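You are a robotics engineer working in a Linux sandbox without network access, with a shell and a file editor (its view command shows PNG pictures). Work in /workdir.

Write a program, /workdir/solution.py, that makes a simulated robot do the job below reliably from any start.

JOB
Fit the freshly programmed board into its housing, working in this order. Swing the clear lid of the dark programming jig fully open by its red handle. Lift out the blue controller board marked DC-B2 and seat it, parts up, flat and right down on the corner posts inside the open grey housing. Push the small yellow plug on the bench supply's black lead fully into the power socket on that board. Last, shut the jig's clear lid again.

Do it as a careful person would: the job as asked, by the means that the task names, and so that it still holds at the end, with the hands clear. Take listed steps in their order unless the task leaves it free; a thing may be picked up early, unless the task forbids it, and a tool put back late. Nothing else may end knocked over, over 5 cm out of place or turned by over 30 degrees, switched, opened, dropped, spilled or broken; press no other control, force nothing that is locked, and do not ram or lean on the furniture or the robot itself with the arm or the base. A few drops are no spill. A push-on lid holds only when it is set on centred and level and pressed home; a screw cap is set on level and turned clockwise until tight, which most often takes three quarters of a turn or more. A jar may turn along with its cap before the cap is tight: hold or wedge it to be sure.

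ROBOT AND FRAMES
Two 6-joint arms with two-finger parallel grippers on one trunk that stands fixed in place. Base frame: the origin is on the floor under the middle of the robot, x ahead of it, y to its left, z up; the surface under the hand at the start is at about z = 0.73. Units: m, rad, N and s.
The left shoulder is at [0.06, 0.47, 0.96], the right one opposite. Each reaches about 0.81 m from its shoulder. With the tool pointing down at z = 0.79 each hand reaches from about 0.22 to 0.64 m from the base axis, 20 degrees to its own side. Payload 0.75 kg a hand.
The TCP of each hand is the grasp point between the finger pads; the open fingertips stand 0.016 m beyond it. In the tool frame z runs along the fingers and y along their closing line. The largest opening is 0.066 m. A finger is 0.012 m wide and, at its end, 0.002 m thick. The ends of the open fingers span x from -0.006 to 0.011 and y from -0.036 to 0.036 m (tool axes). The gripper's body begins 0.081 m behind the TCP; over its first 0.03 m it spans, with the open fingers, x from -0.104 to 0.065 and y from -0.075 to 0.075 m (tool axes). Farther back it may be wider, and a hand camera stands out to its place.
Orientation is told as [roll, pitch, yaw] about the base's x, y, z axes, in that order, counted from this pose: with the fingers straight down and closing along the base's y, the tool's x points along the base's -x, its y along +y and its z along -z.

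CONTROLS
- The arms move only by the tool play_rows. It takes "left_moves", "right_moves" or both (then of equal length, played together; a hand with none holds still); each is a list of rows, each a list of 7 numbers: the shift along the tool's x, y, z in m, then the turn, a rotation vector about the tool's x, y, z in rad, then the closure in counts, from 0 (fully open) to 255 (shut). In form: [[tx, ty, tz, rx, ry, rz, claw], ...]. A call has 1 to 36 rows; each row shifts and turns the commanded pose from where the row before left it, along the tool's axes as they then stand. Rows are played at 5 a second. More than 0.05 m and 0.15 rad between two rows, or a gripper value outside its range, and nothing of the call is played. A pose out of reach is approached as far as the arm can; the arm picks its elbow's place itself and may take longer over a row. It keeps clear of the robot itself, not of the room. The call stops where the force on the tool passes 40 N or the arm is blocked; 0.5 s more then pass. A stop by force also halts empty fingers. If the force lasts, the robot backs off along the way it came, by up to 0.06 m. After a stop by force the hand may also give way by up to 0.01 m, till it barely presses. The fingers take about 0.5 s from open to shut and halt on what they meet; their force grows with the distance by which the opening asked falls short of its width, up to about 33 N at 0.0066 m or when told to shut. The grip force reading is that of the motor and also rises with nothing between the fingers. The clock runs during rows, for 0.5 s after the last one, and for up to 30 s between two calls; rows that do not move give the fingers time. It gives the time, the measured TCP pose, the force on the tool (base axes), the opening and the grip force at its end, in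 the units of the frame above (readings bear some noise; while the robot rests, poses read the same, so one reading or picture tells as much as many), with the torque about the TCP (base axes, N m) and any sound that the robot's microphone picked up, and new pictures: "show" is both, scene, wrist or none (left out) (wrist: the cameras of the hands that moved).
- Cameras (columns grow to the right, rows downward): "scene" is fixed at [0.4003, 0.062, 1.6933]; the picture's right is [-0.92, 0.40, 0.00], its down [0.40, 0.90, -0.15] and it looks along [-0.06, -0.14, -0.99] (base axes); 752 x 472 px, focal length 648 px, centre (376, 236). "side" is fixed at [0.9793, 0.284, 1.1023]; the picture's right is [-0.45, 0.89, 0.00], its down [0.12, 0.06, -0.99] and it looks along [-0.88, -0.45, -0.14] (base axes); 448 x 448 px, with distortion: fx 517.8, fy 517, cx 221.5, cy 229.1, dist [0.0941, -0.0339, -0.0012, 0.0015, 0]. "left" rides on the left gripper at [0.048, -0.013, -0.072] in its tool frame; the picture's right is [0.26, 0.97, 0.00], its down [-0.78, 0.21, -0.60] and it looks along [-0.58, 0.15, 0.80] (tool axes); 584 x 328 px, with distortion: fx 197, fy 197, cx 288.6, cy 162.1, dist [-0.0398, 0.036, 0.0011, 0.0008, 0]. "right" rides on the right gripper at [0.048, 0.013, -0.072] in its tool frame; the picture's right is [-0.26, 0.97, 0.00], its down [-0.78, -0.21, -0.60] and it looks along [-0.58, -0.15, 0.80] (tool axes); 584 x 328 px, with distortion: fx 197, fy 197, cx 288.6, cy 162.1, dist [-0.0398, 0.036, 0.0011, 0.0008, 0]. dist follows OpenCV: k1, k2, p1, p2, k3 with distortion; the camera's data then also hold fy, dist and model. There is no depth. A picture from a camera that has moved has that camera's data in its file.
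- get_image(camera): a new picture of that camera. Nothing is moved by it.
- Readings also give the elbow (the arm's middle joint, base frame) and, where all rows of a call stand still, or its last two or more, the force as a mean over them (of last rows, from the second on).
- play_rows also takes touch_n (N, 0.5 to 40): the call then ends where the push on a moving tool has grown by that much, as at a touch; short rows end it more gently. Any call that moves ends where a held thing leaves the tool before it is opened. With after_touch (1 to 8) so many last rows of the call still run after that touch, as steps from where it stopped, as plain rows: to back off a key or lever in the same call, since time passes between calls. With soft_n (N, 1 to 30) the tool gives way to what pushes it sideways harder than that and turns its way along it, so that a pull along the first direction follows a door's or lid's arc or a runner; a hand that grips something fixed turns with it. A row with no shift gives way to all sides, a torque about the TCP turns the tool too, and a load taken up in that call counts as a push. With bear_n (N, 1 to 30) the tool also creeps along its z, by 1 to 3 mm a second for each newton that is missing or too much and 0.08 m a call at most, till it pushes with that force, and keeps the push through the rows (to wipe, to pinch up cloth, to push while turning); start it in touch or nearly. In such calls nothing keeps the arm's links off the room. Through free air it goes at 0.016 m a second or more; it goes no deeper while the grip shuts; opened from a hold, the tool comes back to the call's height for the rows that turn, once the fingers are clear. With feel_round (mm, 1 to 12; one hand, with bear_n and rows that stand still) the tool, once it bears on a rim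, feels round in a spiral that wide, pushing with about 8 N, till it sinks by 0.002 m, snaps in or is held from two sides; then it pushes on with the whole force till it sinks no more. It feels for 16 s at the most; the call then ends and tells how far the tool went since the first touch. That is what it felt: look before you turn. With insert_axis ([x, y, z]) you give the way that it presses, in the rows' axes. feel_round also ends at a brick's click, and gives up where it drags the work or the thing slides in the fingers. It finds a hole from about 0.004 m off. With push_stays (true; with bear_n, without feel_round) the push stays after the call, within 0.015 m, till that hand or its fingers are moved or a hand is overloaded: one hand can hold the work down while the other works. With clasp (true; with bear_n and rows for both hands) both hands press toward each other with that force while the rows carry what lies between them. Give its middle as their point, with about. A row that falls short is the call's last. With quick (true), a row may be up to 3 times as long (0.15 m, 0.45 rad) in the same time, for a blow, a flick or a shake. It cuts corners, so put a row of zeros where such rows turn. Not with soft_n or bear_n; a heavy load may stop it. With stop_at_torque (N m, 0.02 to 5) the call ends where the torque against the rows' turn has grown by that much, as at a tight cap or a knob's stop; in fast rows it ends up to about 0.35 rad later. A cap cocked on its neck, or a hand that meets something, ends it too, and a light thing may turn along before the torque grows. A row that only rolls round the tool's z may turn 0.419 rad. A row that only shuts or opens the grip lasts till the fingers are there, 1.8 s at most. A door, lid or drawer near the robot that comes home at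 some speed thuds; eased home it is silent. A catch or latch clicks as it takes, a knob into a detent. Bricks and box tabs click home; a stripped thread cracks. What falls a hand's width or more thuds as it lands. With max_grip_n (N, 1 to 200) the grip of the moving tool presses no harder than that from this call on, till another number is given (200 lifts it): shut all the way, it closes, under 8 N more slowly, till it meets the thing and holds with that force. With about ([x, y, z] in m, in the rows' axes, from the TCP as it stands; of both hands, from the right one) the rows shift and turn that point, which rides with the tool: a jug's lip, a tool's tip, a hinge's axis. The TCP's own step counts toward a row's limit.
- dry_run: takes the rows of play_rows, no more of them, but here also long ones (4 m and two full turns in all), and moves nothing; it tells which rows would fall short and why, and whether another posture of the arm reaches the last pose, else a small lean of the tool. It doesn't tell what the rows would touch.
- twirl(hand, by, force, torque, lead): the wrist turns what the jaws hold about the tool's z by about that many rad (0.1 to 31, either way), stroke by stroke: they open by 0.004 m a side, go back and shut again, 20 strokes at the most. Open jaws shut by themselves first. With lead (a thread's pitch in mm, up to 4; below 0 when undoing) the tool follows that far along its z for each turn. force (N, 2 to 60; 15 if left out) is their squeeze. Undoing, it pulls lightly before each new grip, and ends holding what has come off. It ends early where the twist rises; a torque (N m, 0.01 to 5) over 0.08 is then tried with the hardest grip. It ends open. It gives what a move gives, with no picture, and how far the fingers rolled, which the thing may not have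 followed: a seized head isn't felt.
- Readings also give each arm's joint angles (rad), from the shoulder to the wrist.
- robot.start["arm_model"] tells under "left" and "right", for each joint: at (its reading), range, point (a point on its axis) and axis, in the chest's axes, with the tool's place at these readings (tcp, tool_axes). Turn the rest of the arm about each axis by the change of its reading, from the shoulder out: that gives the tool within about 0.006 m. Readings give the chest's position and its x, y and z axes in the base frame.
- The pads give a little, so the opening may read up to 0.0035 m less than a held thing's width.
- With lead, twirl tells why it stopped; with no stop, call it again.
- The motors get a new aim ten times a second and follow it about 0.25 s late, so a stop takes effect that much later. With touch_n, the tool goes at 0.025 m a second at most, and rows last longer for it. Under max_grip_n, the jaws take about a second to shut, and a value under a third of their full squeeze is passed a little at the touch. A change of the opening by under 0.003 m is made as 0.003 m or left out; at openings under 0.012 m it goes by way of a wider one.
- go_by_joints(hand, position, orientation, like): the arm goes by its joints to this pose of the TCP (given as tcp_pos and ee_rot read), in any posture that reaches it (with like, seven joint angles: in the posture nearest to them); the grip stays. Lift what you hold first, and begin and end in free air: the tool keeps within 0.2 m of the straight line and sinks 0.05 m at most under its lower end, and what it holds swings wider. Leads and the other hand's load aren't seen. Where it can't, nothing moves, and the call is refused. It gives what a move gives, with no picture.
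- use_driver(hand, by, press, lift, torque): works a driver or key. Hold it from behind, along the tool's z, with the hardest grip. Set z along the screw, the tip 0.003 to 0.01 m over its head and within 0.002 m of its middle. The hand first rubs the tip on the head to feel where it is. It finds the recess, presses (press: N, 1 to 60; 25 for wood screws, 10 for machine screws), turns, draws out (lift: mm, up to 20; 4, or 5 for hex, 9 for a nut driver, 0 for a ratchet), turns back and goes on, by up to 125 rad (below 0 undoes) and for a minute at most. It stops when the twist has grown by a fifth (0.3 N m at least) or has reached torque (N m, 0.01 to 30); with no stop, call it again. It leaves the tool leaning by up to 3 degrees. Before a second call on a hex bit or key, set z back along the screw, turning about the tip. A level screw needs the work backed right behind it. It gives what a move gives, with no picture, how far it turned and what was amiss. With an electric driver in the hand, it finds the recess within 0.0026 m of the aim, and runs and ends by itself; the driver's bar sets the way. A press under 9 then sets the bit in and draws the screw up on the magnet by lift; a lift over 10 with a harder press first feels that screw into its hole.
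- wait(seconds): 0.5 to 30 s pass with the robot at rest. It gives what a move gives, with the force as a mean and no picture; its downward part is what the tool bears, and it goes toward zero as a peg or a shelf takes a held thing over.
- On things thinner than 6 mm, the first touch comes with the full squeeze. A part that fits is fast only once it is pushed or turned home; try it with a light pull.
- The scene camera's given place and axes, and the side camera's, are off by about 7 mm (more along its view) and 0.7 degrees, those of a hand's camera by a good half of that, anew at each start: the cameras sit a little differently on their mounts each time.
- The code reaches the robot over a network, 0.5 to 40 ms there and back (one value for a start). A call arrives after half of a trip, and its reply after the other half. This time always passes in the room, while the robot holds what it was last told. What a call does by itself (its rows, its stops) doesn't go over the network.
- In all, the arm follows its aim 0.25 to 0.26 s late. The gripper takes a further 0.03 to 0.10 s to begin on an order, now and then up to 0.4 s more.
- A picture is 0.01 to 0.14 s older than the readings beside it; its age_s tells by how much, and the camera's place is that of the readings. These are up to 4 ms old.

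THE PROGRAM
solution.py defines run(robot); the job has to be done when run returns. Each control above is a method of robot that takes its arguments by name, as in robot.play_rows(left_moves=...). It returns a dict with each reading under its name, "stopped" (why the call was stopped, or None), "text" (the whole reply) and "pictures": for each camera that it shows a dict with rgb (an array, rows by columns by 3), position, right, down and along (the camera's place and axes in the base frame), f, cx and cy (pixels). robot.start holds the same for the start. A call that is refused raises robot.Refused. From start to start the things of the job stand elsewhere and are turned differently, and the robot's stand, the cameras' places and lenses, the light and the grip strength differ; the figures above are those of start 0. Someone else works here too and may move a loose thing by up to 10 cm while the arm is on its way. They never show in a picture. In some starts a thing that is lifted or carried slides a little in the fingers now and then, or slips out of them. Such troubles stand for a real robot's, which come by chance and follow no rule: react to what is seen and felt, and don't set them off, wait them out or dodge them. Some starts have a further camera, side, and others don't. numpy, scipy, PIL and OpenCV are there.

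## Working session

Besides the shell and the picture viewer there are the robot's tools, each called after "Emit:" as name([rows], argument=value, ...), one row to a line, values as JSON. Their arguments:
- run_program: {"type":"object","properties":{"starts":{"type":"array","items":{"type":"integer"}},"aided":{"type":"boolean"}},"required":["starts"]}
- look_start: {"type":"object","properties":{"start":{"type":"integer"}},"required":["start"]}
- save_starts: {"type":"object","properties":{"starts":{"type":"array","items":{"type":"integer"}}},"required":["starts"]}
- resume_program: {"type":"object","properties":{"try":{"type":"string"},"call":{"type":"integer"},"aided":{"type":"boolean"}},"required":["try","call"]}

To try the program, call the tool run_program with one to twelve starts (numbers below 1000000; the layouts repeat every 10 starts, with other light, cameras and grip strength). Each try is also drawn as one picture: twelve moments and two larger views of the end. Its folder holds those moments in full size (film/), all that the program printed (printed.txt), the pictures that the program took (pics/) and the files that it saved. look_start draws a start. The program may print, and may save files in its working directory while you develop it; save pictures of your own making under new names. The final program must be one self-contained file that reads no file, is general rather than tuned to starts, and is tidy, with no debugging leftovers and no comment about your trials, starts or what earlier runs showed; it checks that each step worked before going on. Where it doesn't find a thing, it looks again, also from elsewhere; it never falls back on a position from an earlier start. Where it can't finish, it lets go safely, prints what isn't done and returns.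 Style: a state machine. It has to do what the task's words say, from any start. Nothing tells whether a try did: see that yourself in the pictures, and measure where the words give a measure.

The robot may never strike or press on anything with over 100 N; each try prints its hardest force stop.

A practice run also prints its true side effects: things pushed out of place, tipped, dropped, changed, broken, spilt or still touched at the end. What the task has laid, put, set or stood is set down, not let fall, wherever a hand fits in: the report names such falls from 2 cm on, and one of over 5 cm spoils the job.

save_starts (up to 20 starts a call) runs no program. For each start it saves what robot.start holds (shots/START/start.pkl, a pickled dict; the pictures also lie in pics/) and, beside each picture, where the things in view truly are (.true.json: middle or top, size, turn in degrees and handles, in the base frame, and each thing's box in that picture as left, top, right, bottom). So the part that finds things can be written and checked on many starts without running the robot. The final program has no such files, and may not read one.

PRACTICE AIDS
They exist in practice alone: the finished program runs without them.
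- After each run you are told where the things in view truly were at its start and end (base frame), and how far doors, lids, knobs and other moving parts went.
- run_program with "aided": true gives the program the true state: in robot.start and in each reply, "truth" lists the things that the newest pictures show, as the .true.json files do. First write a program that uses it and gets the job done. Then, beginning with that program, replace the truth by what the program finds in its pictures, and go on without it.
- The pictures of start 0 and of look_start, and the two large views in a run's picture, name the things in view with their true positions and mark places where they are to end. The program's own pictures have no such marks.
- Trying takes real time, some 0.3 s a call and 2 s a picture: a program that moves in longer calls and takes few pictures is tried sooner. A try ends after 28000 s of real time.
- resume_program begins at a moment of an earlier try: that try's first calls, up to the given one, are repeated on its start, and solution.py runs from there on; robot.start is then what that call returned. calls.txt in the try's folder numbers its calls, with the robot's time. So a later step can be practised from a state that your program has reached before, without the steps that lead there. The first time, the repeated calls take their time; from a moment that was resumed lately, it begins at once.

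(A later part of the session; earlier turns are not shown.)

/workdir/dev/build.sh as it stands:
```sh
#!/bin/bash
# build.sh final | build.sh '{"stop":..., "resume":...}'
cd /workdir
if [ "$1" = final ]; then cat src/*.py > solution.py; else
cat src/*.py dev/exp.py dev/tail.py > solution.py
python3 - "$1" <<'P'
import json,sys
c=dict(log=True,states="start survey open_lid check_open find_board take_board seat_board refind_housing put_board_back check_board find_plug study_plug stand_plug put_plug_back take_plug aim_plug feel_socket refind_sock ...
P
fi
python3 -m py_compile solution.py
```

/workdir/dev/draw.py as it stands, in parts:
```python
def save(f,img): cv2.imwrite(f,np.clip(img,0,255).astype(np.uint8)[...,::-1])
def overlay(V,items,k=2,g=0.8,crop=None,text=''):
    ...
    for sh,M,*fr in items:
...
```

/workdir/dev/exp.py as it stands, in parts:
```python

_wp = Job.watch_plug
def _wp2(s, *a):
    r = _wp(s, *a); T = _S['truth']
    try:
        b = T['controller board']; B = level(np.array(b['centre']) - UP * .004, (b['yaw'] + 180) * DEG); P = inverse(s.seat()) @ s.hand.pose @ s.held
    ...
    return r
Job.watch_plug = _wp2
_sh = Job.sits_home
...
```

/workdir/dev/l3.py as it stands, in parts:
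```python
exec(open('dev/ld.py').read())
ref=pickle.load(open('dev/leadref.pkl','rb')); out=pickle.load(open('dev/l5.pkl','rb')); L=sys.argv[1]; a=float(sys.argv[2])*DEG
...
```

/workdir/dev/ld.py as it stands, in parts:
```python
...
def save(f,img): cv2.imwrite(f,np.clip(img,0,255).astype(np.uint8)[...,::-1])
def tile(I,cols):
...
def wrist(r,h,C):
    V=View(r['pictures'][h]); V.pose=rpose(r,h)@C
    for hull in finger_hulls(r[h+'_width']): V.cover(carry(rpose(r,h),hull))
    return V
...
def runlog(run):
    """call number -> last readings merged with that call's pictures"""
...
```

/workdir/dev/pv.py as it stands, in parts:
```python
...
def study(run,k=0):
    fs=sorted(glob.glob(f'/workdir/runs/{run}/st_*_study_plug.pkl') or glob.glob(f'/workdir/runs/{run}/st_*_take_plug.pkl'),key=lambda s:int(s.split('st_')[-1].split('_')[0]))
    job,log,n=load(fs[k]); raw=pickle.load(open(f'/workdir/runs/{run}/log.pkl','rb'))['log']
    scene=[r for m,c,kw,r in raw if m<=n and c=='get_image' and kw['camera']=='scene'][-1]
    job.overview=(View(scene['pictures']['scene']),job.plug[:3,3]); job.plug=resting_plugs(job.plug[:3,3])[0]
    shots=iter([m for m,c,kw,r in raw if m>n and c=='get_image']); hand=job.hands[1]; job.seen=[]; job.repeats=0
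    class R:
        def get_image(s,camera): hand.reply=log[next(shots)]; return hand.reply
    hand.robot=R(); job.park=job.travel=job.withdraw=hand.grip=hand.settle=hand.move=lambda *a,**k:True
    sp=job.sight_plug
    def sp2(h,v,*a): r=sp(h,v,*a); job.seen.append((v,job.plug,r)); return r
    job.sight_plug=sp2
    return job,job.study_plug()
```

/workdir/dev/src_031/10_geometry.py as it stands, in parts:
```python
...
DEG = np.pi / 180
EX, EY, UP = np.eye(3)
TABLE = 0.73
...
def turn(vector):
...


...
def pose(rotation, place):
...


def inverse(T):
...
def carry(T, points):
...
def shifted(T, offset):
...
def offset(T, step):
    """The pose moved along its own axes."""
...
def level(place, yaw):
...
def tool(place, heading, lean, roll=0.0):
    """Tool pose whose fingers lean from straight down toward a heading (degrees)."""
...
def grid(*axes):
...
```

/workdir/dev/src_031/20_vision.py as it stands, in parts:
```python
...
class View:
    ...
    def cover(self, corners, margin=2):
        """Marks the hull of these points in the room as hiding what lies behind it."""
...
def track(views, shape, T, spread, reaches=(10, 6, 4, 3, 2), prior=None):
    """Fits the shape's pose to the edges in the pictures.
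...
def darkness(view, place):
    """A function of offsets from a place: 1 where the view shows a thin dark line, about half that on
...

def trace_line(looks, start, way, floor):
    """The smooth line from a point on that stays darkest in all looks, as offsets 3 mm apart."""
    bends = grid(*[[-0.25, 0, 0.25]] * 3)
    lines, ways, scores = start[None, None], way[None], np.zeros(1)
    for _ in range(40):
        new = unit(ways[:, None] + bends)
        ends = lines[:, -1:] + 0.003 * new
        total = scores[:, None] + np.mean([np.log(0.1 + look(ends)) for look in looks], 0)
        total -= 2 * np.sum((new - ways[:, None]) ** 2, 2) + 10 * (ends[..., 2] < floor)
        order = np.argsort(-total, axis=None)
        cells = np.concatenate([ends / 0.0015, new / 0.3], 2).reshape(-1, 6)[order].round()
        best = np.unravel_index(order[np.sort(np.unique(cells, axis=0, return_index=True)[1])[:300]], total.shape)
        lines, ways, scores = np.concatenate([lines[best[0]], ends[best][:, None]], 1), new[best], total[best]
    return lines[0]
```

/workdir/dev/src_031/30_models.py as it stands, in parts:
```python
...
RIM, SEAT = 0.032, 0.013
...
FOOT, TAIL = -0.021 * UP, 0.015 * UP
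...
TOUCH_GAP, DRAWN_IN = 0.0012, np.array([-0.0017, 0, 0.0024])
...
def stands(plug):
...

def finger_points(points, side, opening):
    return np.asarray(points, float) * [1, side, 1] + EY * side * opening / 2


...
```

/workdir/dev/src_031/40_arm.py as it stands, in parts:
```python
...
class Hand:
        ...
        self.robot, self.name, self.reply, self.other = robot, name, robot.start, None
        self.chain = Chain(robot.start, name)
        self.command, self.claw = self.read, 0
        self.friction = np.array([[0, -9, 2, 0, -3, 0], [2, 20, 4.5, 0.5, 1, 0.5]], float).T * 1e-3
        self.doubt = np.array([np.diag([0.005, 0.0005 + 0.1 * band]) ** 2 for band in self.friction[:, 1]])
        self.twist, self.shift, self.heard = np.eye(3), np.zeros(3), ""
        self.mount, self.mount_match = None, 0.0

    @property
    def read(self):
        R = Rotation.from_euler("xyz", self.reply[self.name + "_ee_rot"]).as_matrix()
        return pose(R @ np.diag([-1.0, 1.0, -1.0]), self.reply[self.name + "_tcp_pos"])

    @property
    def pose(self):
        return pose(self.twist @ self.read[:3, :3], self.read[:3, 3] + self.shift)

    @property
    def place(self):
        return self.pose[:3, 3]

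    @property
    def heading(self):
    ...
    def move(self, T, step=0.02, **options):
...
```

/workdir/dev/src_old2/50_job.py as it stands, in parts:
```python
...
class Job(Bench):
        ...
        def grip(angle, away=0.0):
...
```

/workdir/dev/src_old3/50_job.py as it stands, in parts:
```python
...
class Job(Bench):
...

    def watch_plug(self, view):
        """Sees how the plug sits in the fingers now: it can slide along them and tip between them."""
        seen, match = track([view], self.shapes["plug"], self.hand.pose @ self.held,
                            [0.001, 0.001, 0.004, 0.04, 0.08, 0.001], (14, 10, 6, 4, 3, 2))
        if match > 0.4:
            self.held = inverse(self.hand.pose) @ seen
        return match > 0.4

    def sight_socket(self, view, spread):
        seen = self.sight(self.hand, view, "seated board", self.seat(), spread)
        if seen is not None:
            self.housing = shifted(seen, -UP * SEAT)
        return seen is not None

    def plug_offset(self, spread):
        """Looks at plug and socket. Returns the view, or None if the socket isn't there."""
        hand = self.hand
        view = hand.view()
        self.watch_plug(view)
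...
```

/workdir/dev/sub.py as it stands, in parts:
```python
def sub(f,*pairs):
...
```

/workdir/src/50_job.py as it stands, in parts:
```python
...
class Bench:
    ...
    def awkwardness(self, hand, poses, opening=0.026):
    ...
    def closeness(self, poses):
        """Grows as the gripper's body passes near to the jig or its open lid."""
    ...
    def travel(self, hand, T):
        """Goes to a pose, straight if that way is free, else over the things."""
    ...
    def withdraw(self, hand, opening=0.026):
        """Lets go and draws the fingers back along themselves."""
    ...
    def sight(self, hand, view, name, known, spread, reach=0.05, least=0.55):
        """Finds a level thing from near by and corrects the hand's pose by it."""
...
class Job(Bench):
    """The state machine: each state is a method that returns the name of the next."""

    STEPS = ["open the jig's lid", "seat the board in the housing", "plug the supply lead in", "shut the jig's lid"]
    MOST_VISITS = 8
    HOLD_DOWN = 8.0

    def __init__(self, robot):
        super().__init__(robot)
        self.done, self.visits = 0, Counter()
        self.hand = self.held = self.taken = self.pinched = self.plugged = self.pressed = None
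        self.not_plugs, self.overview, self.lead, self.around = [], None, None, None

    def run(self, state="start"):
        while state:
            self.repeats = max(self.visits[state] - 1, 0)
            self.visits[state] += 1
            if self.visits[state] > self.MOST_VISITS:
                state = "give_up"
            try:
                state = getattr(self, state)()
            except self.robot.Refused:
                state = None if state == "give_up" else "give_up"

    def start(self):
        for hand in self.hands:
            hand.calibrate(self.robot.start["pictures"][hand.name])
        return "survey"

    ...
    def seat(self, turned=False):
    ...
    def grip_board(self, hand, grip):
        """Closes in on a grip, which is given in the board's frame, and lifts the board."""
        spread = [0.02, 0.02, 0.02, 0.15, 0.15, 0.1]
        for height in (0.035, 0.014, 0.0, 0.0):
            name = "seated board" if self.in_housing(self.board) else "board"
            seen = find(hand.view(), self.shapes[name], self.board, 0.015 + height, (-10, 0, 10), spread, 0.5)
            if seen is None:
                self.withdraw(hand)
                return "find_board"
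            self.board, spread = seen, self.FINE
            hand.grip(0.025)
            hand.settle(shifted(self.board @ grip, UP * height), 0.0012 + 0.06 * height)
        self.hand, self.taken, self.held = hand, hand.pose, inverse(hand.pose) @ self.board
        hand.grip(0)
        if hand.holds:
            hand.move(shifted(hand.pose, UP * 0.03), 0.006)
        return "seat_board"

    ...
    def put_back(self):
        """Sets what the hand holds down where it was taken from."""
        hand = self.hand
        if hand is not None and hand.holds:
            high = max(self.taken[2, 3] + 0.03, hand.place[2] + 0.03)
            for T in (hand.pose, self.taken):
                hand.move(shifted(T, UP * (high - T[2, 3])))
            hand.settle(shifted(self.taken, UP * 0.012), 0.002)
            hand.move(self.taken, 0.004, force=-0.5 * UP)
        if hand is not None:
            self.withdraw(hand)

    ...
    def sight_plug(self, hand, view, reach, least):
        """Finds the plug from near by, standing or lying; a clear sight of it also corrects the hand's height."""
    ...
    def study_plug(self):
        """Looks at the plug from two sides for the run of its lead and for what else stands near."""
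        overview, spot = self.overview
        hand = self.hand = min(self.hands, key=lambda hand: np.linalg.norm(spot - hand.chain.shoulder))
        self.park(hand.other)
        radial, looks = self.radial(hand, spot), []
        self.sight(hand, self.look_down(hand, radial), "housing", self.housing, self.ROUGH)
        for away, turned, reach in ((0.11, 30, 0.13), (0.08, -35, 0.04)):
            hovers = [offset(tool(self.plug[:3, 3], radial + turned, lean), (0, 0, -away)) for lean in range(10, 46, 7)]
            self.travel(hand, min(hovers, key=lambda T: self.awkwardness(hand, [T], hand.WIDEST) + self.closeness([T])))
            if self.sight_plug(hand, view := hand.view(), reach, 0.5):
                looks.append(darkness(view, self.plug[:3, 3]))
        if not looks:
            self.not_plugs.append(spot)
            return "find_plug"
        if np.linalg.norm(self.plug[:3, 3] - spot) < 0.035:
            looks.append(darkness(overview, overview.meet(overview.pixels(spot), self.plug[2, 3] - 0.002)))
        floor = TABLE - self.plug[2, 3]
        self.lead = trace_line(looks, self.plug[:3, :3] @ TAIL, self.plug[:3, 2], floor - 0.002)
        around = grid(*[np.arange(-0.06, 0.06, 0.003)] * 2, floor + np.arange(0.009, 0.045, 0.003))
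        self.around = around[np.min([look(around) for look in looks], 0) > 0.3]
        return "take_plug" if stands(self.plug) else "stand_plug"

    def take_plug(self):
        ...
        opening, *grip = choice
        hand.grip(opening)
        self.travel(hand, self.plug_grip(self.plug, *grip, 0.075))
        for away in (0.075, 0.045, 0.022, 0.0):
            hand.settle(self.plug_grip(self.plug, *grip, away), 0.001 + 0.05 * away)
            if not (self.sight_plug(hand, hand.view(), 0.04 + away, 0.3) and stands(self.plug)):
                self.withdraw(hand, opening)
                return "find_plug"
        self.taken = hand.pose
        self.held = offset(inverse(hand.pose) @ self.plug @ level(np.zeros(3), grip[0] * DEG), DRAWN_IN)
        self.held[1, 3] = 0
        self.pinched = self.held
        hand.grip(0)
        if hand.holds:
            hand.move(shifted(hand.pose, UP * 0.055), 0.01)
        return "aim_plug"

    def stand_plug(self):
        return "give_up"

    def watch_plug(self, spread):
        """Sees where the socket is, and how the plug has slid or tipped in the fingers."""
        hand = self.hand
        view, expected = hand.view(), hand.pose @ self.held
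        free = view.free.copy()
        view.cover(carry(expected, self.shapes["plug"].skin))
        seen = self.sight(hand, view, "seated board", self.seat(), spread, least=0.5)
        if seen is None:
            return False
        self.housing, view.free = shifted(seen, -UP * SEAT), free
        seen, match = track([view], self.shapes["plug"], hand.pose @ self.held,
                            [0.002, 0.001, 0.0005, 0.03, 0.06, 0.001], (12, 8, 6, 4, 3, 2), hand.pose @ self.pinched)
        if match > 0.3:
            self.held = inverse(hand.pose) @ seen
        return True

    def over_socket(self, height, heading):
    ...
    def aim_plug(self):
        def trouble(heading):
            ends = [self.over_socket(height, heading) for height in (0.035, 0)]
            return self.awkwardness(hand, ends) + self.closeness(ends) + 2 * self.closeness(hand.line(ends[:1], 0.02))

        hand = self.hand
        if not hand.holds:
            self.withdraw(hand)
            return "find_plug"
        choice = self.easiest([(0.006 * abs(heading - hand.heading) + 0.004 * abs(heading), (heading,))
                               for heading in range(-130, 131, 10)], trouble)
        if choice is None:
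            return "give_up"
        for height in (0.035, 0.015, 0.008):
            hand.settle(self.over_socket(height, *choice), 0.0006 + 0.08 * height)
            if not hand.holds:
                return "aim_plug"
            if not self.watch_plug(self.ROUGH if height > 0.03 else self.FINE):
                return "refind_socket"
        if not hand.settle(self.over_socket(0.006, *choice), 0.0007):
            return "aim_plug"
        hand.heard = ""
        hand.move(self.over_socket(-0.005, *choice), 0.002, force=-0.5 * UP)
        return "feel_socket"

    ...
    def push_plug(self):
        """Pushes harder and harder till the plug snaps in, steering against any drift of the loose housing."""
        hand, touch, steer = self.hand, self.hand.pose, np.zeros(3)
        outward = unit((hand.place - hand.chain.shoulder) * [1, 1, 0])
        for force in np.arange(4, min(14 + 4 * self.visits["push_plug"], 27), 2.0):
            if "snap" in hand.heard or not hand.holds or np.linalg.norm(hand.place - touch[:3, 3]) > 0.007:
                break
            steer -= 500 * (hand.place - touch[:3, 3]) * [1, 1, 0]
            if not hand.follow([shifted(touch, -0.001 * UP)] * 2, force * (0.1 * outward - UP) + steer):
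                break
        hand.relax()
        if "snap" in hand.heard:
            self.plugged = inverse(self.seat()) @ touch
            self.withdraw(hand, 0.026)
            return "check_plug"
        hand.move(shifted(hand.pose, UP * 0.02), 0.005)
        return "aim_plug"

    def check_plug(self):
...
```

View /workdir/view/a.png

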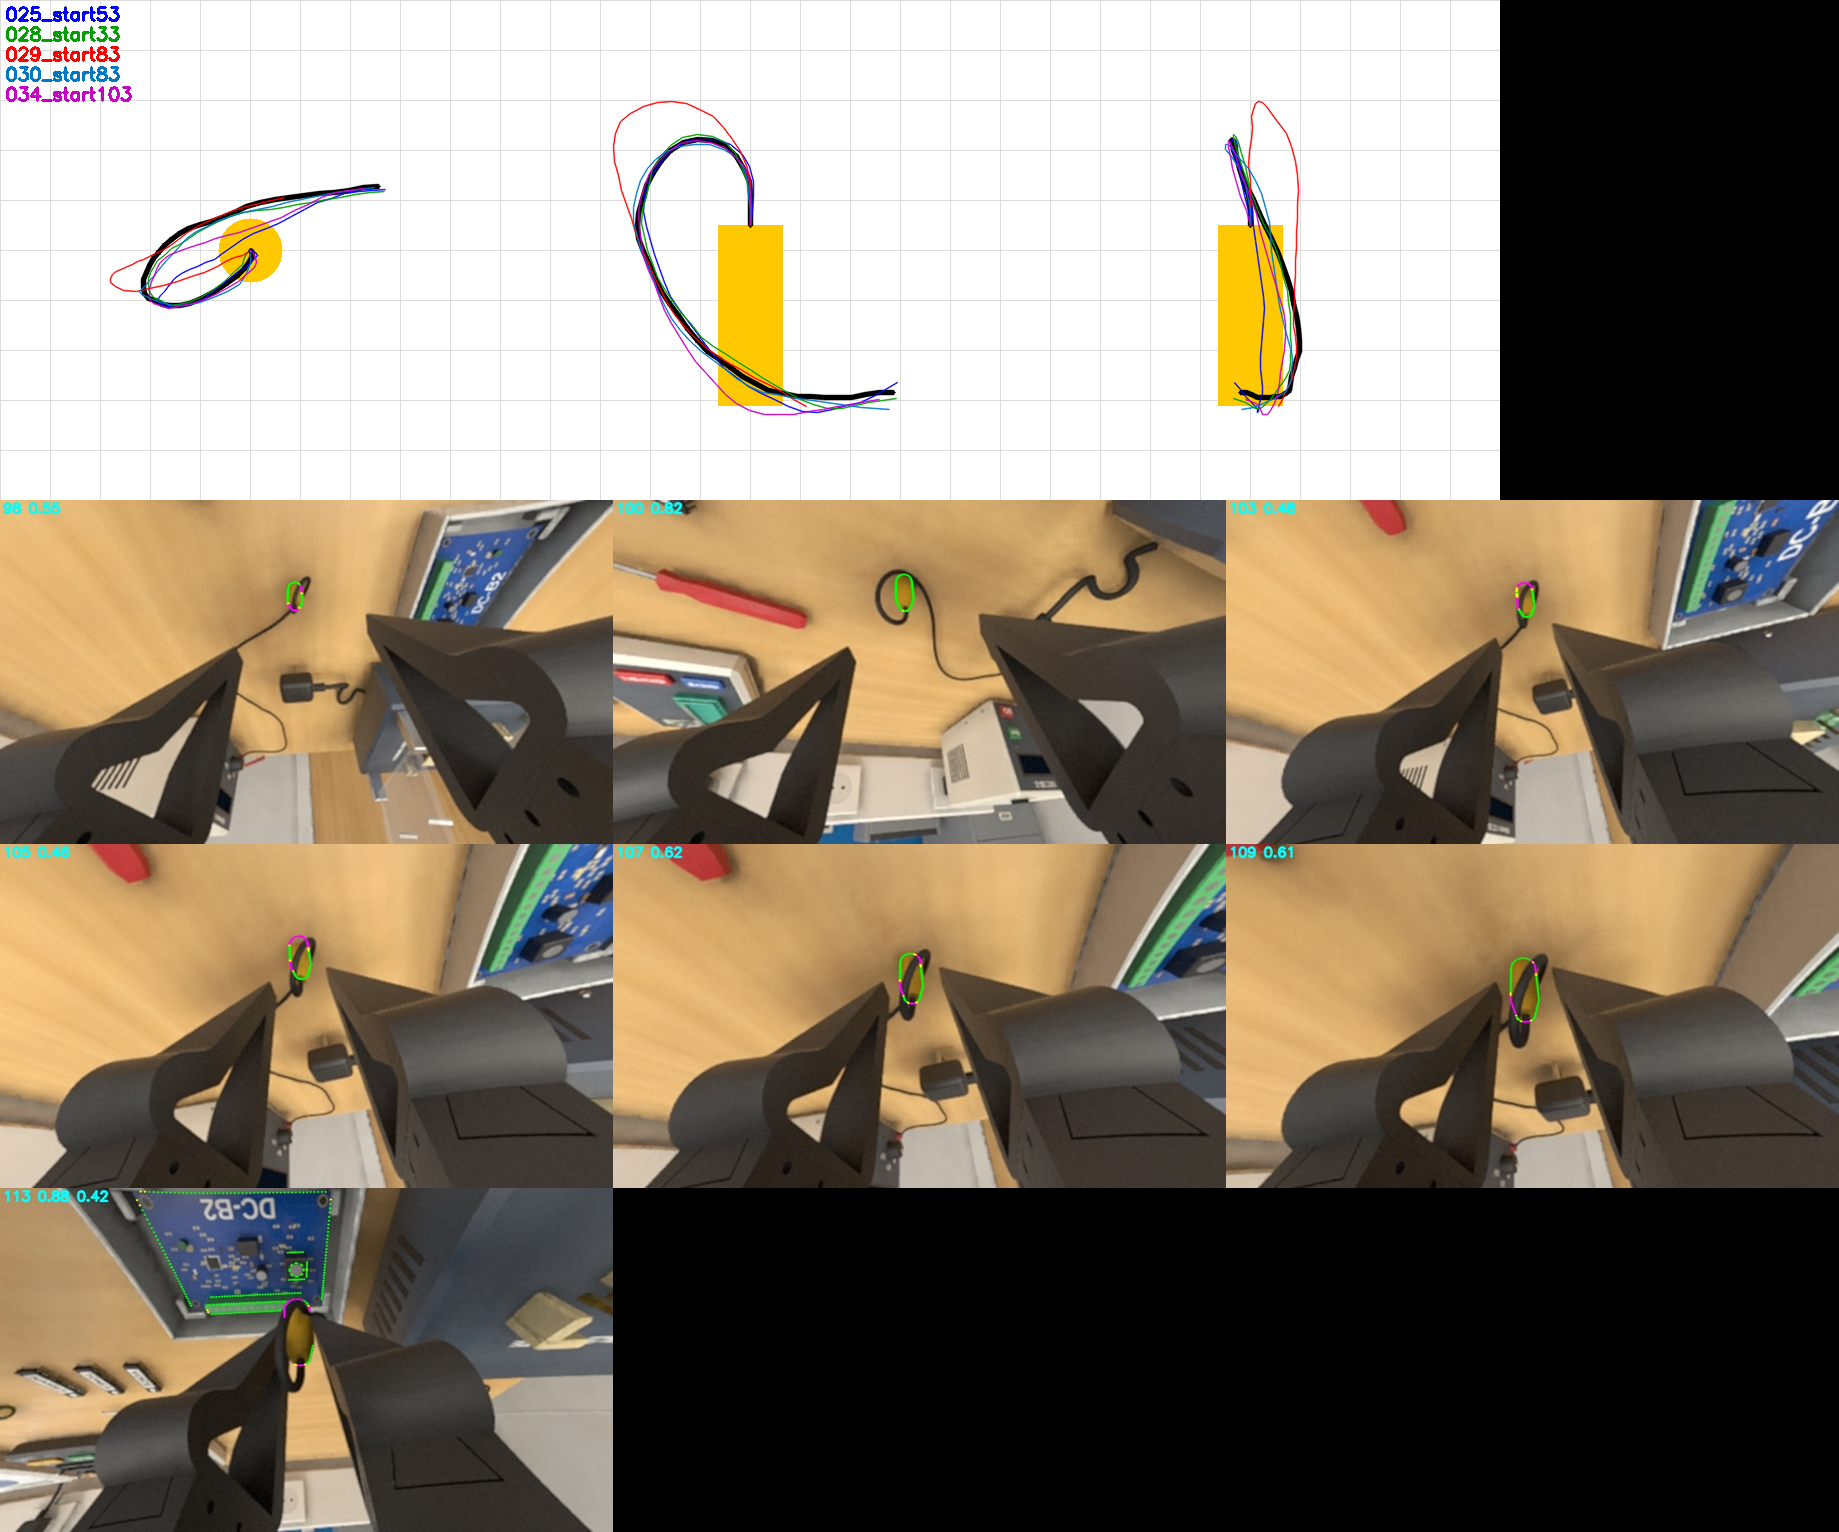

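```bash
cd /workdir && python3 - <<'E'
exec(open('dev/ld.py').read())
I=[]
for run,ns in (('034_start103',(113,115,117)),('030_start83',(104,108,128)),('029_start83',(114,132,142)),('028_start33',(126,)),('031_start85',(111,116)),('034_start101',(109,)),('034_start109',(115,135,147)),('034_start104',(152,169))):
    L=runlog(run)
    for n in ns:
        p=L[n]['pictures']['right']['rgb'][30:190,200:360].astype(np.float32); p=255*(p/255)**.6
        p=cv2.resize(p,None,fx=1.9,fy=1.9,interpolation=cv2.INTER_CUBIC); cv2.putText(p,f'{run[1:3]}_{run[9:]} {n}',(3,14),0,.5,(0,255,255),1); I.append(p)
save('view/a.png',tile(I,6))
E
```

```text
(no output)
```

View /workdir/view/a.png

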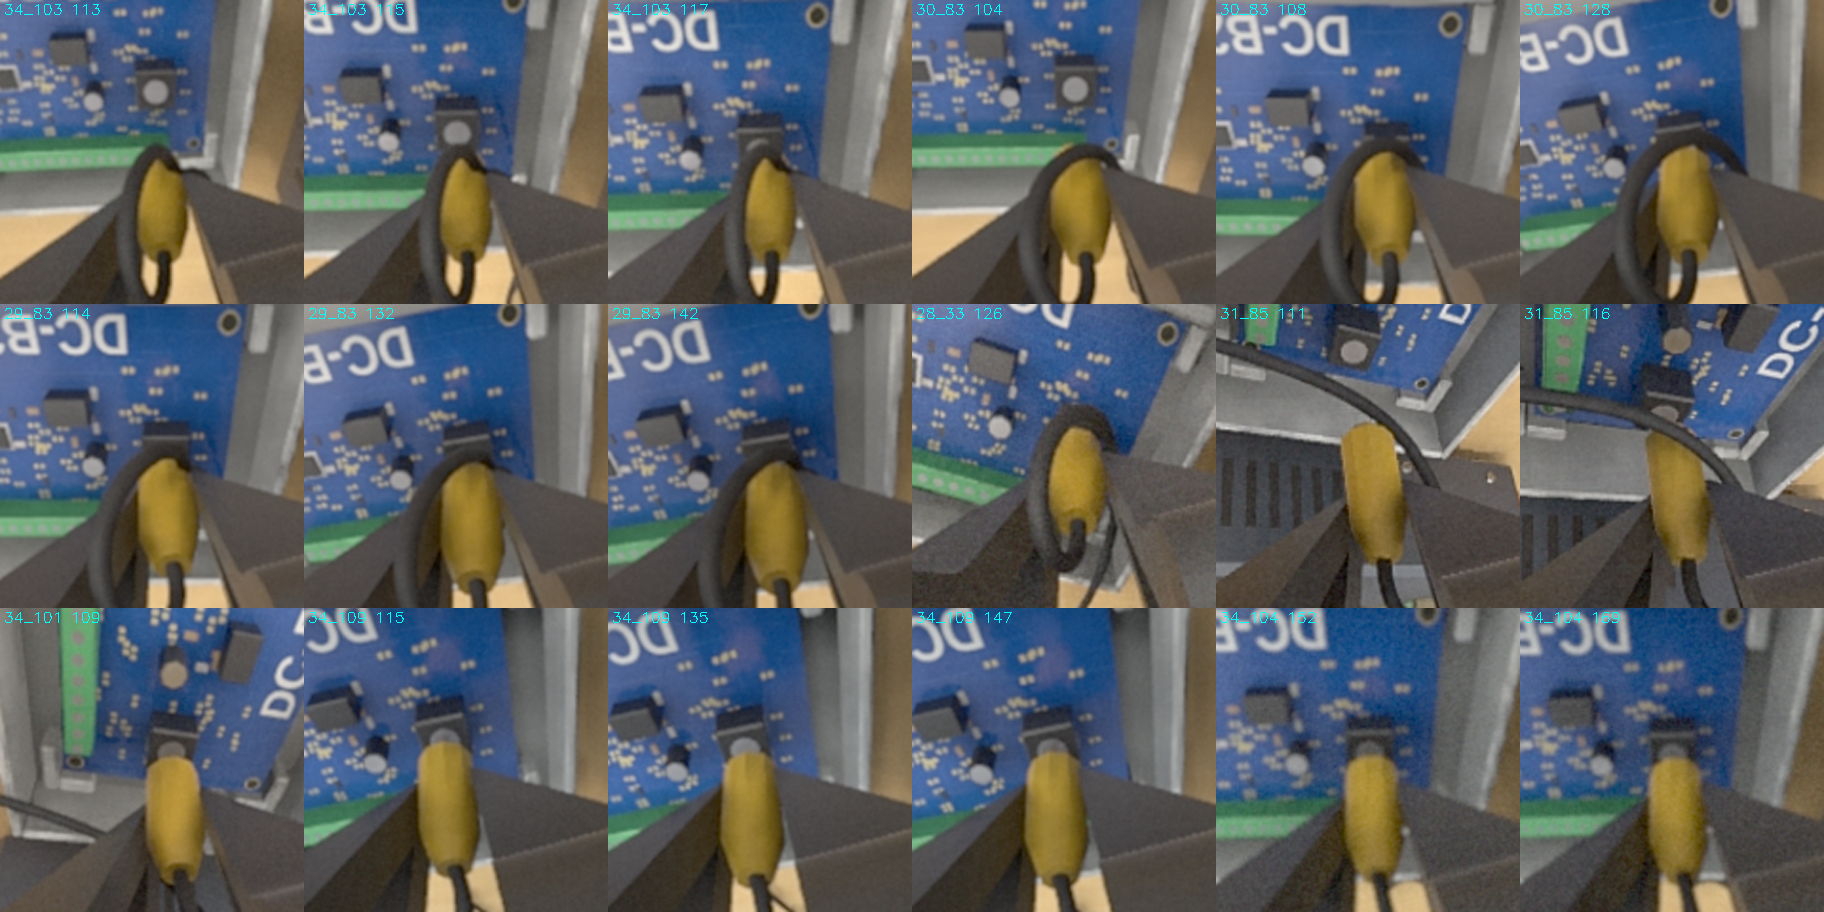

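```bash
cd /workdir && python3 - <<'E'
exec(open('dev/sub.py').read())
sub('src/20_vision.py',
('''def trace_line(looks, start, way, floor):''','''def trace_line(looks, start, way, barred):'''),
('''10 * (ends[..., 2] < floor)''','''10 * barred(ends)'''),
)
sub('src/50_job.py',
('''        floor = TABLE - self.plug[2, 3]
        self.lead = trace_line(looks, self.plug[:3, :3] @ TAIL, self.plug[:3, 2], floor - 0.002)
        around = grid(*[np.arange(-0.06, 0.06, 0.003)] * 2, floor + np.arange(0.009, 0.045, 0.003))
        self.around = around[np.min([look(around) for look in looks], 0) > 0.3]
        return "take_plug" if stands(self.plug) else "stand_plug"
''','''        if not stands(self.plug):
            return "stand_plug"
        self.lead = trace_line(looks, TAIL, UP, no_room_for_lead)
        around = FOOT + grid(*[np.arange(-0.06, 0.06, 0.003)] * 2, np.arange(0.009, 0.045, 0.003))
        self.around = around[np.min([look(around) for look in looks], 0) > 0.3]
        return "take_plug"
'''),
('''    def watch_plug(self, spread):
        """Sees where the socket is, and how the plug has slid or tipped in the fingers."""
        hand = self.hand
        view, expected = hand.view(), hand.pose @ self.held
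        free = view.free.copy()
        view.cover(carry(expected, self.shapes["plug"].skin))
        seen = self.sight(hand, view, "seated board", self.seat(), spread, least=0.5)
        if seen is None:
            return False
        self.housing, view.free = shifted(seen, -UP * SEAT), free
        seen, match = track([view], self.shapes["plug"], hand.pose @ self.held,
                            [0.002, 0.001, 0.0005, 0.03, 0.06, 0.001], (12, 8, 6, 4, 3, 2), hand.pose @ self.pinched)
        if match > 0.3:
            self.held = inverse(hand.pose) @ seen
        return True
''','''    def watch_plug(self, view):
        """Sees how the plug has slid or tipped in the fingers, and marks what it hides."""
        def fit(held, pinched):
            return track([view], self.shapes["plug"], at @ held, [0.002, 0.001, 0.0005, 0.03, 0.06, 0.001],
                         (12, 8, 6, 4, 3, 2), at @ pinched)

        at = self.hand.pose
        seen, match = fit(self.held, self.pinched)
        if match < 0.33:
            guesses = [self.pinched @ pose(turn(EY * tipped * DEG), UP * slid)
                       for slid in (-0.004, 0, 0.004, 0.008) for tipped in (-15, 0, 15)]
            if (other := max((fit(guess, guess) for guess in guesses), key=lambda fit: fit[1]))[1] > 0.55:
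                seen, match = other
                self.pinched = inverse(at) @ seen
        if match > 0.3:
            self.held = inverse(at) @ seen
        view.cover(carry(at @ self.held, self.shapes["plug"].skin))
'''),
('''            if not self.watch_plug(self.ROUGH if height > 0.03 else self.FINE):
                return "refind_socket"
''','''            self.watch_plug(view := hand.view())
            seen = self.sight(hand, view, "seated board", self.seat(), self.ROUGH if height > 0.03 else self.FINE,
                              least=0.5)
            if seen is None:
                return "refind_socket"
            self.housing = shifted(seen, -UP * SEAT)
'''),
('''            self.withdraw(hand, 0.026)
            return "check_plug"
        hand.move(shifted(hand.pose, UP * 0.02), 0.005)
        return "aim_plug"
''','''            self.withdraw(hand, self.opened)
            return "check_plug"
        hand.move(shifted(hand.pose, UP * 0.02), 0.005)
        return "aim_plug" if self.visits["push_plug"] % 4 else "put_plug_back"

    def put_plug_back(self):
        self.put_back()
        return "find_plug"
'''),
('''        self.taken = hand.pose
        self.held = offset''','''        self.source, self.opened = self.plug @ level(np.zeros(3), grip[0] * DEG), opening
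        self.held = offset'''),
('''offset(inverse(hand.pose) @ self.plug @ level(np.zeros(3), grip[0] * DEG), DRAWN_IN)''','''offset(inverse(hand.pose) @ self.source, DRAWN_IN)'''),
('''        self.hand, self.taken, self.held = hand, hand.pose, inverse(hand.pose) @ self.board
''','''        self.hand, self.source, self.held = hand, self.board, inverse(hand.pose) @ self.board
'''),
('''        self.hand = self.held = self.taken = self.pinched = self.plugged = self.pressed = None
''','''        self.hand = self.held = self.source = self.pinched = self.plugged = self.pressed = None
'''),
('''    def start(self):
''','''    @property
    def taken(self):
        """The hand's pose with what it holds back in the place that it came from."""
        return self.source @ inverse(self.held)

    def start(self):
'''),
('''            hand.move(self.taken, 0.004, force=-0.5 * UP)''','''            hand.move(shifted(self.taken, -UP * 0.002), 0.003, force=-0.5 * UP)'''),
)
sub('src/30_models.py',
('''def finger_points(''','''def no_room_for_lead(offsets):
    """Which offsets from the standing plug lie in its body or in the bench."""
    x, y, z = np.moveaxis(offsets, -1, 0)
    return (z < FOOT[2] - 0.001) | (z < 0.012) & (np.hypot(x, y) < 0.008)


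def finger_points('''))
E
grep -n "opened\|withdraw(" src/50_job.py
```

```text
69:    def withdraw(self, hand, opening=0.026):
232:            self.withdraw(hand, 0)
276:        self.withdraw(hand, 0.034)
277:        self.withdraw(hand.other, 0)
304:        self.withdraw(hand, 0.034)
372:                self.withdraw(hand)
412:            self.withdraw(hand)
436:        self.withdraw(hand, 0.025)
456:            self.withdraw(hand)
595:                self.withdraw(hand, opening)
597:        self.source, self.opened = self.plug @ level(np.zeros(3), grip[0] * DEG), opening
637:            self.withdraw(hand)
690:            self.withdraw(hand, self.opened)
```

```bash
cd /workdir && python3 - <<'E'
exec(open('dev/sub.py').read())
sub('src/50_job.py',
('''self.withdraw(hand, self.opened)''','''self.withdraw(hand)'''),
('''self.source, self.opened = self.plug @ level(np.zeros(3), grip[0] * DEG), opening''','''self.source = self.plug @ level(np.zeros(3), grip[0] * DEG)'''),
('''    MOST_VISITS = 8''','''    MOST_VISITS = 14'''),
('''self.repeats = max(self.visits[state] - 1, 0)''','''self.repeats = np.clip(self.visits[state] - 1, 0, 4)'''),
('''            return "stand_plug"
''','''            return "find_plug"
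'''),
('''    def stand_plug(self):
        return "give_up"

''',''),
)
sub('dev/exp.py',
('''_wp = Job.watch_plug
def _wp2(s, *a):
    r = _wp(s, *a); T = _S['truth']
''','''_wp = Job.sight
def _wp2(s, *a, **k):
    r = _wp(s, *a, **k); T = _S['truth']
    if a[2] != 'seated board' or not T: return r
'''),('Job.watch_plug = _wp2','Job.sight = _wp2'))
E
sed -i "s/    return job,job.study_plug()/    return job,job.study_plug()/" dev/pv.py; OMP_NUM_THREADS=1 python3 dev/pt.py $(ls runs | grep -E '^0(2[589]|3[04])_start[0-9]*[135]$') 2>&1 | cut -c1-120
```

```text
25 61 take_plug SS dev 4 n109 | 120,18,28,0.0 d0.7 t0.0 gap 9.5 shut 2.1 adapter 98 3s
34 101 take_plug SS dev 4 n284 | 110,18,28,0.0 d0.5 t0.0 gap 7.8 shut 1.0 adapter 117 3s
25 53 take_plug SS dev 3 n260 | 29,6,35,5.0 d2.2 t0.0 gap 9.6 shut 1.1 adapter 89 3s
28 33 take_plug SS dev 2 n271 | 32,12,28,5.0 d1.3 t0.2 gap 7.0 shut 1.8 adapter 94 2s
29 83 take_plug xS dev 14 n820 | 15,12,35,2.5 d1.0 t0.0 gap 8.9 shut -2.1 adapter 69 3s
30 83 take_plug SS dev 3 n200 | 40,6,35,2.5 d1.7 t0.0 gap 5.8 shut 2.7 adapter 77 3s
34 103 take_plug SS dev 3 n192 | 31,12,28,5.0 d1.6 t0.1 gap 7.3 shut 1.5 adapter 82 3s
25 65 take_plug SS dev 1 n1638 | 72,36,22,5.0 d3.0 t0.3 gap 5.2 shut 3.3 adapter 30 7s
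29 85 take_plug SS dev 2 n1630 | 74,36,22,5.0 d2.6 t0.2 gap 5.3 shut 3.5 adapter 22 6s
30 85 take_plug SS dev 1 n1663 | 74,36,22,5.0 d2.8 t0.2 gap 5.3 shut 3.5 adapter 21 6s
34 105 take_plug SS dev 2 n1625 | 79,36,22,5.0 d3.0 t0.5 gap 5.8 shut 3.7 adapter 24 6s
```

```bash
cd /workdir && python3 - <<'E'
exec(open('dev/sub.py').read())
sub('src/50_job.py',
('''        for away, turned, reach in ((0.11, 30, 0.13), (0.08, -35, 0.04)):
            hovers = [offset(tool(self.plug[:3, 3], radial + turned, lean), (0, 0, -away)) for lean in range(10, 46, 7)]
            self.travel(hand, min(hovers, key=lambda T: self.awkwardness(hand, [T], hand.WIDEST) + self.closeness([T])))
            if self.sight_plug(hand, view := hand.view(), reach, 0.5):
                looks.append(darkness(view, self.plug[:3, 3]))
''','''        for turned in (30, -35, 60, 0):
            away, reach = (0.08, 0.04) if looks else (0.11, 0.13)
            hovers = [offset(tool(self.plug[:3, 3], radial + turned, lean), (0, 0, -away)) for lean in range(10, 46, 7)]
            self.travel(hand, min(hovers, key=lambda T: self.awkwardness(hand, [T], hand.WIDEST) + self.closeness([T])))
            if self.sight_plug(hand, view := hand.view(), reach, 0.5):
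                looks.append(darkness(view, self.plug[:3, 3]))
            if len(looks) == 2:
                break
'''))
E
dev/build.sh '{}' && cp -r src dev/src_035
```

```text
(no output)
```

Emit:
run_program(starts=[115,113,125,116], aided=true)

```text
start 115: the program ran to its end; ended at 331 s after 161 calls; force stops 0; side effects: none; picture: runs/035_start115/film.png
truly, at the start (base frame, m): programming jig lid middle [0.522, 0.072, 0.843], turned to -0.0 degrees (shut 0.0, open 95.0); controller board middle [0.52, 0.074, 0.823], turned -135.0 degrees; controller housing top [0.41, -0.085, 0.741], turned -135.0 degrees; supply lead plug middle [0.624, -0.174, 0.748], turned 128.0 degrees; programming jig power button middle [0.403, 0.074, 0.758], slid to -0.0 (shut 0.0, open 0.002); firmware dial middle [0.431, 0.114, 0.76], turned to 0.0 degrees (shut 0.0, open 90.0); controller housing middle [0.41, -0.085, 0.746], turned -135.0 degrees; programming jig middle [0.527, 0.067, 0.788], turned -135.0 degrees; housing cover middle [0.156, -0.226, 0.734], turned -135.0 degrees; memory chip middle [0.4, -0.279, 0.734], turned -138.0 degrees
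truly, at the end (base frame, m): programming jig lid middle [0.522, 0.075, 0.843], turned to -0.0 degrees (shut 0.0, open 95.0); controller board middle [0.41, -0.081, 0.747], turned -135.0 degrees; controller housing top [0.41, -0.083, 0.741], turned -135.0 degrees; supply lead plug middle [0.432, -0.061, 0.772], turned 135.0 degrees; memory chip middle [0.337, -0.342, 0.734], turned -132.0 degrees; lithium cell middle [0.254, -0.428, 0.739], turned -133.0 degrees; memory chip middle [0.368, -0.31, 0.734], turned -135.0 degrees; lithium cell middle [0.286, -0.46, 0.739], turned -135.0 degrees; lithium cell middle [0.218, -0.393, 0.739], turned -131.0 degrees; chip erase key middle [0.483, -0.443, 0.762], slid to -0.0 (shut 0.0, open 0.002); charger start key middle [0.393, -0.533, 0.76], slid to -0.0 (shut 0.0, open 0.002); memory chip middle [0.4, -0.279, 0.734], turned -138.0 degrees; chip write key middle [0.508, -0.418, 0.762], slid to -0.0 (shut 0.0, open 0.002); chip socket lever middle [0.546, -0.512, 0.814], turned to 85.0 degrees (shut 0.0, open 85.0); terminal screwdriver middle [0.444, -0.346, 0.738], turned -140.0 degrees; charger storage key middle [0.358, -0.569, 0.76], slid to -0.0 (shut 0.0, open 0.002)
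truly, parts that move: programming jig lid turns from 0 (shut) to 95 (open) degrees: -0 at the start, -0 to 95 on the way, -0 at the end; programming jig power button slides from 0 (shut) to 2 (open) mm: -0 at the start, -0 to -0 on the way, -0 at the end; firmware dial turns from 0 (shut) to 90 (open) degrees: 0 at the start, 0 to 0 on the way, 0 at the end; chip erase key slides from 0 (shut) to 2 (open) mm: -0 at the start, -0 to -0 on the way, -0 at the end; charger start key slides from 0 (shut) to 2 (open) mm: -0 at the start, -0 to -0 on the way, -0 at the end; chip write key slides from 0 (shut) to 2 (open) mm: -0 at the start, -0 to -0 on the way, -0 at the end; charger storage key slides from 0 (shut) to 2 (open) mm: -0 at the start, -0 to -0 on the way, -0 at the end; chip socket lever turns from 0 (shut) to 85 (open) degrees: 85 at the start, 85 to 85 on the way, 85 at the end

start 113: the program ran to its end; ended at 386 s after 196 calls; force stops 0; side effects: none; picture: runs/035_start113/film.png
truly, at the start (base frame, m): programming jig lid middle [0.452, 0.001, 0.843], turned to -0.0 degrees (shut 0.0, open 95.0); controller board middle [0.449, 0.004, 0.823], turned -135.0 degrees; controller housing top [0.339, -0.156, 0.741], turned -135.0 degrees; supply lead plug middle [0.44, -0.271, 0.748], turned -122.0 degrees; controller housing middle [0.339, -0.156, 0.746], turned -135.0 degrees; firmware dial middle [0.36, 0.043, 0.76], turned to 0.0 degrees (shut 0.0, open 90.0); programming jig power button middle [0.332, 0.003, 0.758], slid to -0.0 (shut 0.0, open 0.002); memory chip middle [0.33, -0.349, 0.734], turned -138.0 degrees; programming jig plug middle [0.523, -0.198, 0.751], turned -135.0 degrees; memory chip middle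 [0.298, -0.381, 0.734], turned -135.0 degrees; terminal screwdriver middle [0.373, -0.416, 0.738], turned -140.0 degrees; jig test key middle [0.415, 0.086, 0.75], slid to -0.0 (shut 0.0, open 0.002); programming jig cord middle [0.501, -0.129, 0.746]; programming jig middle [0.456, -0.004, 0.788], turned -135.0 degrees; memory chip middle [0.266, -0.413, 0.734], turned -132.0 degrees; chip write key middle [0.438, -0.489, 0.762], slid to -0.0 (shut 0.0, open 0.002)
truly, at the end (base frame, m): programming jig lid middle [0.451, 0.001, 0.843], turned to -0.0 degrees (shut 0.0, open 95.0); controller board middle [0.342, -0.156, 0.747], turned -134.0 degrees; controller housing top [0.342, -0.156, 0.741], turned -136.0 degrees; supply lead plug middle [0.365, -0.136, 0.772], turned 179.0 degrees; memory chip middle [0.298, -0.381, 0.734], turned -135.0 degrees; memory chip middle [0.33, -0.349, 0.734], turned -138.0 degrees; memory chip middle [0.266, -0.413, 0.734], turned -132.0 degrees; terminal screwdriver middle [0.373, -0.416, 0.738], turned -140.0 degrees; chip write key middle [0.438, -0.489, 0.762], slid to -0.0 (shut 0.0, open 0.002); chip erase key middle [0.412, -0.514, 0.762], slid to -0.0 (shut 0.0, open 0.002); chip socket lever middle [0.475, -0.583, 0.814], turned to 85.0 degrees (shut 0.0, open 85.0); lithium cell middle [0.183, -0.499, 0.739], turned -133.0 degrees; lithium cell middle [0.215, -0.531, 0.739], turned -135.0 degrees; lithium cell middle [0.148, -0.464, 0.739], turned -131.0 degrees; charger start key middle [0.322, -0.604, 0.76], slid to -0.0 (shut 0.0, open 0.002); controller housing middle [0.342, -0.156, 0.746], turned -136.0 degrees
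truly, parts that move: programming jig lid turns from 0 (shut) to 95 (open) degrees: -0 at the start, -0 to 95 on the way, -0 at the end; firmware dial turns from 0 (shut) to 90 (open) degrees: 0 at the start, 0 to 0 on the way, 0 at the end; programming jig power button slides from 0 (shut) to 2 (open) mm: -0 at the start, -0 to -0 on the way, -0 at the end; jig test key slides from 0 (shut) to 2 (open) mm: -0 at the start, -0 to -0 on the way, -0 at the end; chip write key slides from 0 (shut) to 2 (open) mm: -0 at the start, -0 to -0 on the way, -0 at the end; chip erase key slides from 0 (shut) to 2 (open) mm: -0 at the start, -0 to -0 on the way, -0 at the end; chip socket lever turns from 0 (shut) to 85 (open) degrees: 85 at the start, 85 to 85 on the way, 85 at the end; chip socket jaw slides from 0 (shut) to 3 (open) mm: 3.4 at the start, 3.4 to 3.4 on the way, 3.4 at the end

start 125: the program ran to its end; ended at 331 s after 160 calls; force stops 0; side effects: none; picture: runs/035_start125/film.png
truly, at the start (base frame, m): programming jig lid middle [0.522, 0.072, 0.843], turned to -0.0 degrees (shut 0.0, open 95.0); controller board middle [0.52, 0.074, 0.823], turned -135.0 degrees; controller housing top [0.41, -0.085, 0.741], turned -135.0 degrees; supply lead plug middle [0.624, -0.174, 0.748], turned 128.0 degrees; controller housing middle [0.41, -0.085, 0.746], turned -135.0 degrees; housing cover middle [0.156, -0.226, 0.734], turned -135.0 degrees; programming jig power button middle [0.403, 0.074, 0.758], slid to -0.0 (shut 0.0, open 0.002); firmware dial middle [0.431, 0.114, 0.76], turned to 0.0 degrees (shut 0.0, open 90.0); memory chip middle [0.4, -0.279, 0.734], turned -138.0 degrees; memory chip middle [0.368, -0.31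, 0.734], turned -135.0 degrees; memory chip middle [0.337, -0.342, 0.734], turned -132.0 degrees; programming jig middle [0.527, 0.067, 0.788], turned -135.0 degrees
truly, at the end (base frame, m): programming jig lid middle [0.522, 0.073, 0.843], turned to -0.0 degrees (shut 0.0, open 95.0); controller board middle [0.411, -0.083, 0.747], turned -136.0 degrees; controller housing top [0.411, -0.085, 0.741], turned -137.0 degrees; supply lead plug middle [0.434, -0.064, 0.772], turned 119.0 degrees; memory chip middle [0.337, -0.342, 0.734], turned -132.0 degrees; lithium cell middle [0.254, -0.428, 0.739], turned -133.0 degrees; memory chip middle [0.368, -0.31, 0.734], turned -135.0 degrees; lithium cell middle [0.219, -0.393, 0.739], turned -131.0 degrees; lithium cell middle [0.286, -0.46, 0.739], turned -135.0 degrees; memory chip middle [0.4, -0.279, 0.734], turned -138.0 degrees; chip erase key middle [0.483, -0.443, 0.762], slid to -0.0 (shut 0.0, open 0.002); charger start key middle [0.393, -0.533, 0.76], slid to -0.0 (shut 0.0, open 0.002); chip write key middle [0.508, -0.418, 0.762], slid to -0.0 (shut 0.0, open 0.002); terminal screwdriver middle [0.444, -0.345, 0.738], turned -140.0 degrees; charger storage key middle [0.358, -0.568, 0.76], slid to -0.0 (shut 0.0, open 0.002); chip socket lever middle [0.546, -0.512, 0.814], turned to 85.0 degrees (shut 0.0, open 85.0)
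truly, parts that move: programming jig lid turns from 0 (shut) to 95 (open) degrees: -0 at the start, -0 to 95 on the way, -0 at the end; programming jig power button slides from 0 (shut) to 2 (open) mm: -0 at the start, -0 to -0 on the way, -0 at the end; firmware dial turns from 0 (shut) to 90 (open) degrees: 0 at the start, 0 to 0 on the way, 0 at the end; chip erase key slides from 0 (shut) to 2 (open) mm: -0 at the start, -0 to -0 on the way, -0 at the end; charger start key slides from 0 (shut) to 2 (open) mm: -0 at the start, -0 to -0 on the way, -0 at the end; chip write key slides from 0 (shut) to 2 (open) mm: -0 at the start, -0 to -0 on the way, -0 at the end; charger storage key slides from 0 (shut) to 2 (open) mm: -0 at the start, -0 to -0 on the way, -0 at the end; chip socket lever turns from 0 (shut) to 85 (open) degrees: 85 at the start, 85 to 85 on the way, 85 at the end

start 116: the program ran to its end; ended at 467 s after 243 calls; force stops 0; side effects: none; picture: runs/035_start116/film.png
truly, at the start (base frame, m): programming jig lid middle [0.558, 0.036, 0.843], turned to -0.0 degrees (shut 0.0, open 95.0); controller board middle [0.555, 0.039, 0.823], turned -135.0 degrees; controller housing top [0.445, -0.12, 0.741], turned -135.0 degrees; supply lead plug middle [0.558, -0.238, 0.748], turned -11.0 degrees; housing cover middle [0.191, -0.262, 0.734], turned -135.0 degrees; programming jig power button middle [0.438, 0.038, 0.758], slid to -0.0 (shut 0.0, open 0.002); firmware dial middle [0.466, 0.078, 0.76], turned to 0.0 degrees (shut 0.0, open 90.0); controller housing middle [0.445, -0.12, 0.746], turned -135.0 degrees
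truly, at the end (base frame, m): programming jig lid middle [0.558, 0.038, 0.843], turned to -0.0 degrees (shut 0.0, open 95.0); controller board middle [0.45, -0.118, 0.747], turned -135.0 degrees; controller housing top [0.452, -0.119, 0.741], turned -136.0 degrees; supply lead plug middle [0.473, -0.099, 0.772], turned -46.0 degrees; memory chip middle [0.372, -0.378, 0.734], turned -132.0 degrees; lithium cell middle [0.254, -0.428, 0.739], turned -131.0 degrees; memory chip middle [0.404, -0.346, 0.734], turned -135.0 degrees; lithium cell middle [0.289, -0.464, 0.739], turned -133.0 degrees; lithium cell middle [0.321, -0.496, 0.739], turned -135.0 degrees; memory chip middle [0.436, -0.314, 0.734], turned -138.0 degrees; housing cover middle [0.191, -0.262, 0.734], turned -135.0 degrees; terminal screwdriver middle [0.48, -0.381, 0.738], turned -140.0 degrees; chip erase key middle [0.518, -0.479, 0.762], slid to -0.0 (shut 0.0, open 0.002); charger start key middle [0.429, -0.569, 0.76], slid to -0.0 (shut 0.0, open 0.002); chip write key middle [0.544, -0.453, 0.762], slid to -0.0 (shut 0.0, open 0.002); key fob middle [0.173, -0.538, 0.733], turned -120.0 degrees
truly, parts that move: programming jig lid turns from 0 (shut) to 95 (open) degrees: -0 at the start, -0 to 95 on the way, -0 at the end; programming jig power button slides from 0 (shut) to 2 (open) mm: -0 at the start, -0 to -0 on the way, -0 at the end; firmware dial turns from 0 (shut) to 90 (open) degrees: 0 at the start, 0 to 0 on the way, 0 at the end; chip erase key slides from 0 (shut) to 2 (open) mm: -0 at the start, -0 to -0 on the way, -0 at the end; charger start key slides from 0 (shut) to 2 (open) mm: -0 at the start, -0 to -0 on the way, -0 at the end; chip write key slides from 0 (shut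) to 2 (open) mm: -0 at the start, -0 to -0 on the way, -0 at the end; jig program key slides from 0 (shut) to 2 (open) mm: -0 at the start, -0 to -0 on the way, -0 at the end; jig test key slides from 0 (shut) to 2 (open) mm: -0 at the start, -0 to -0 on the way, -0 at the end
```

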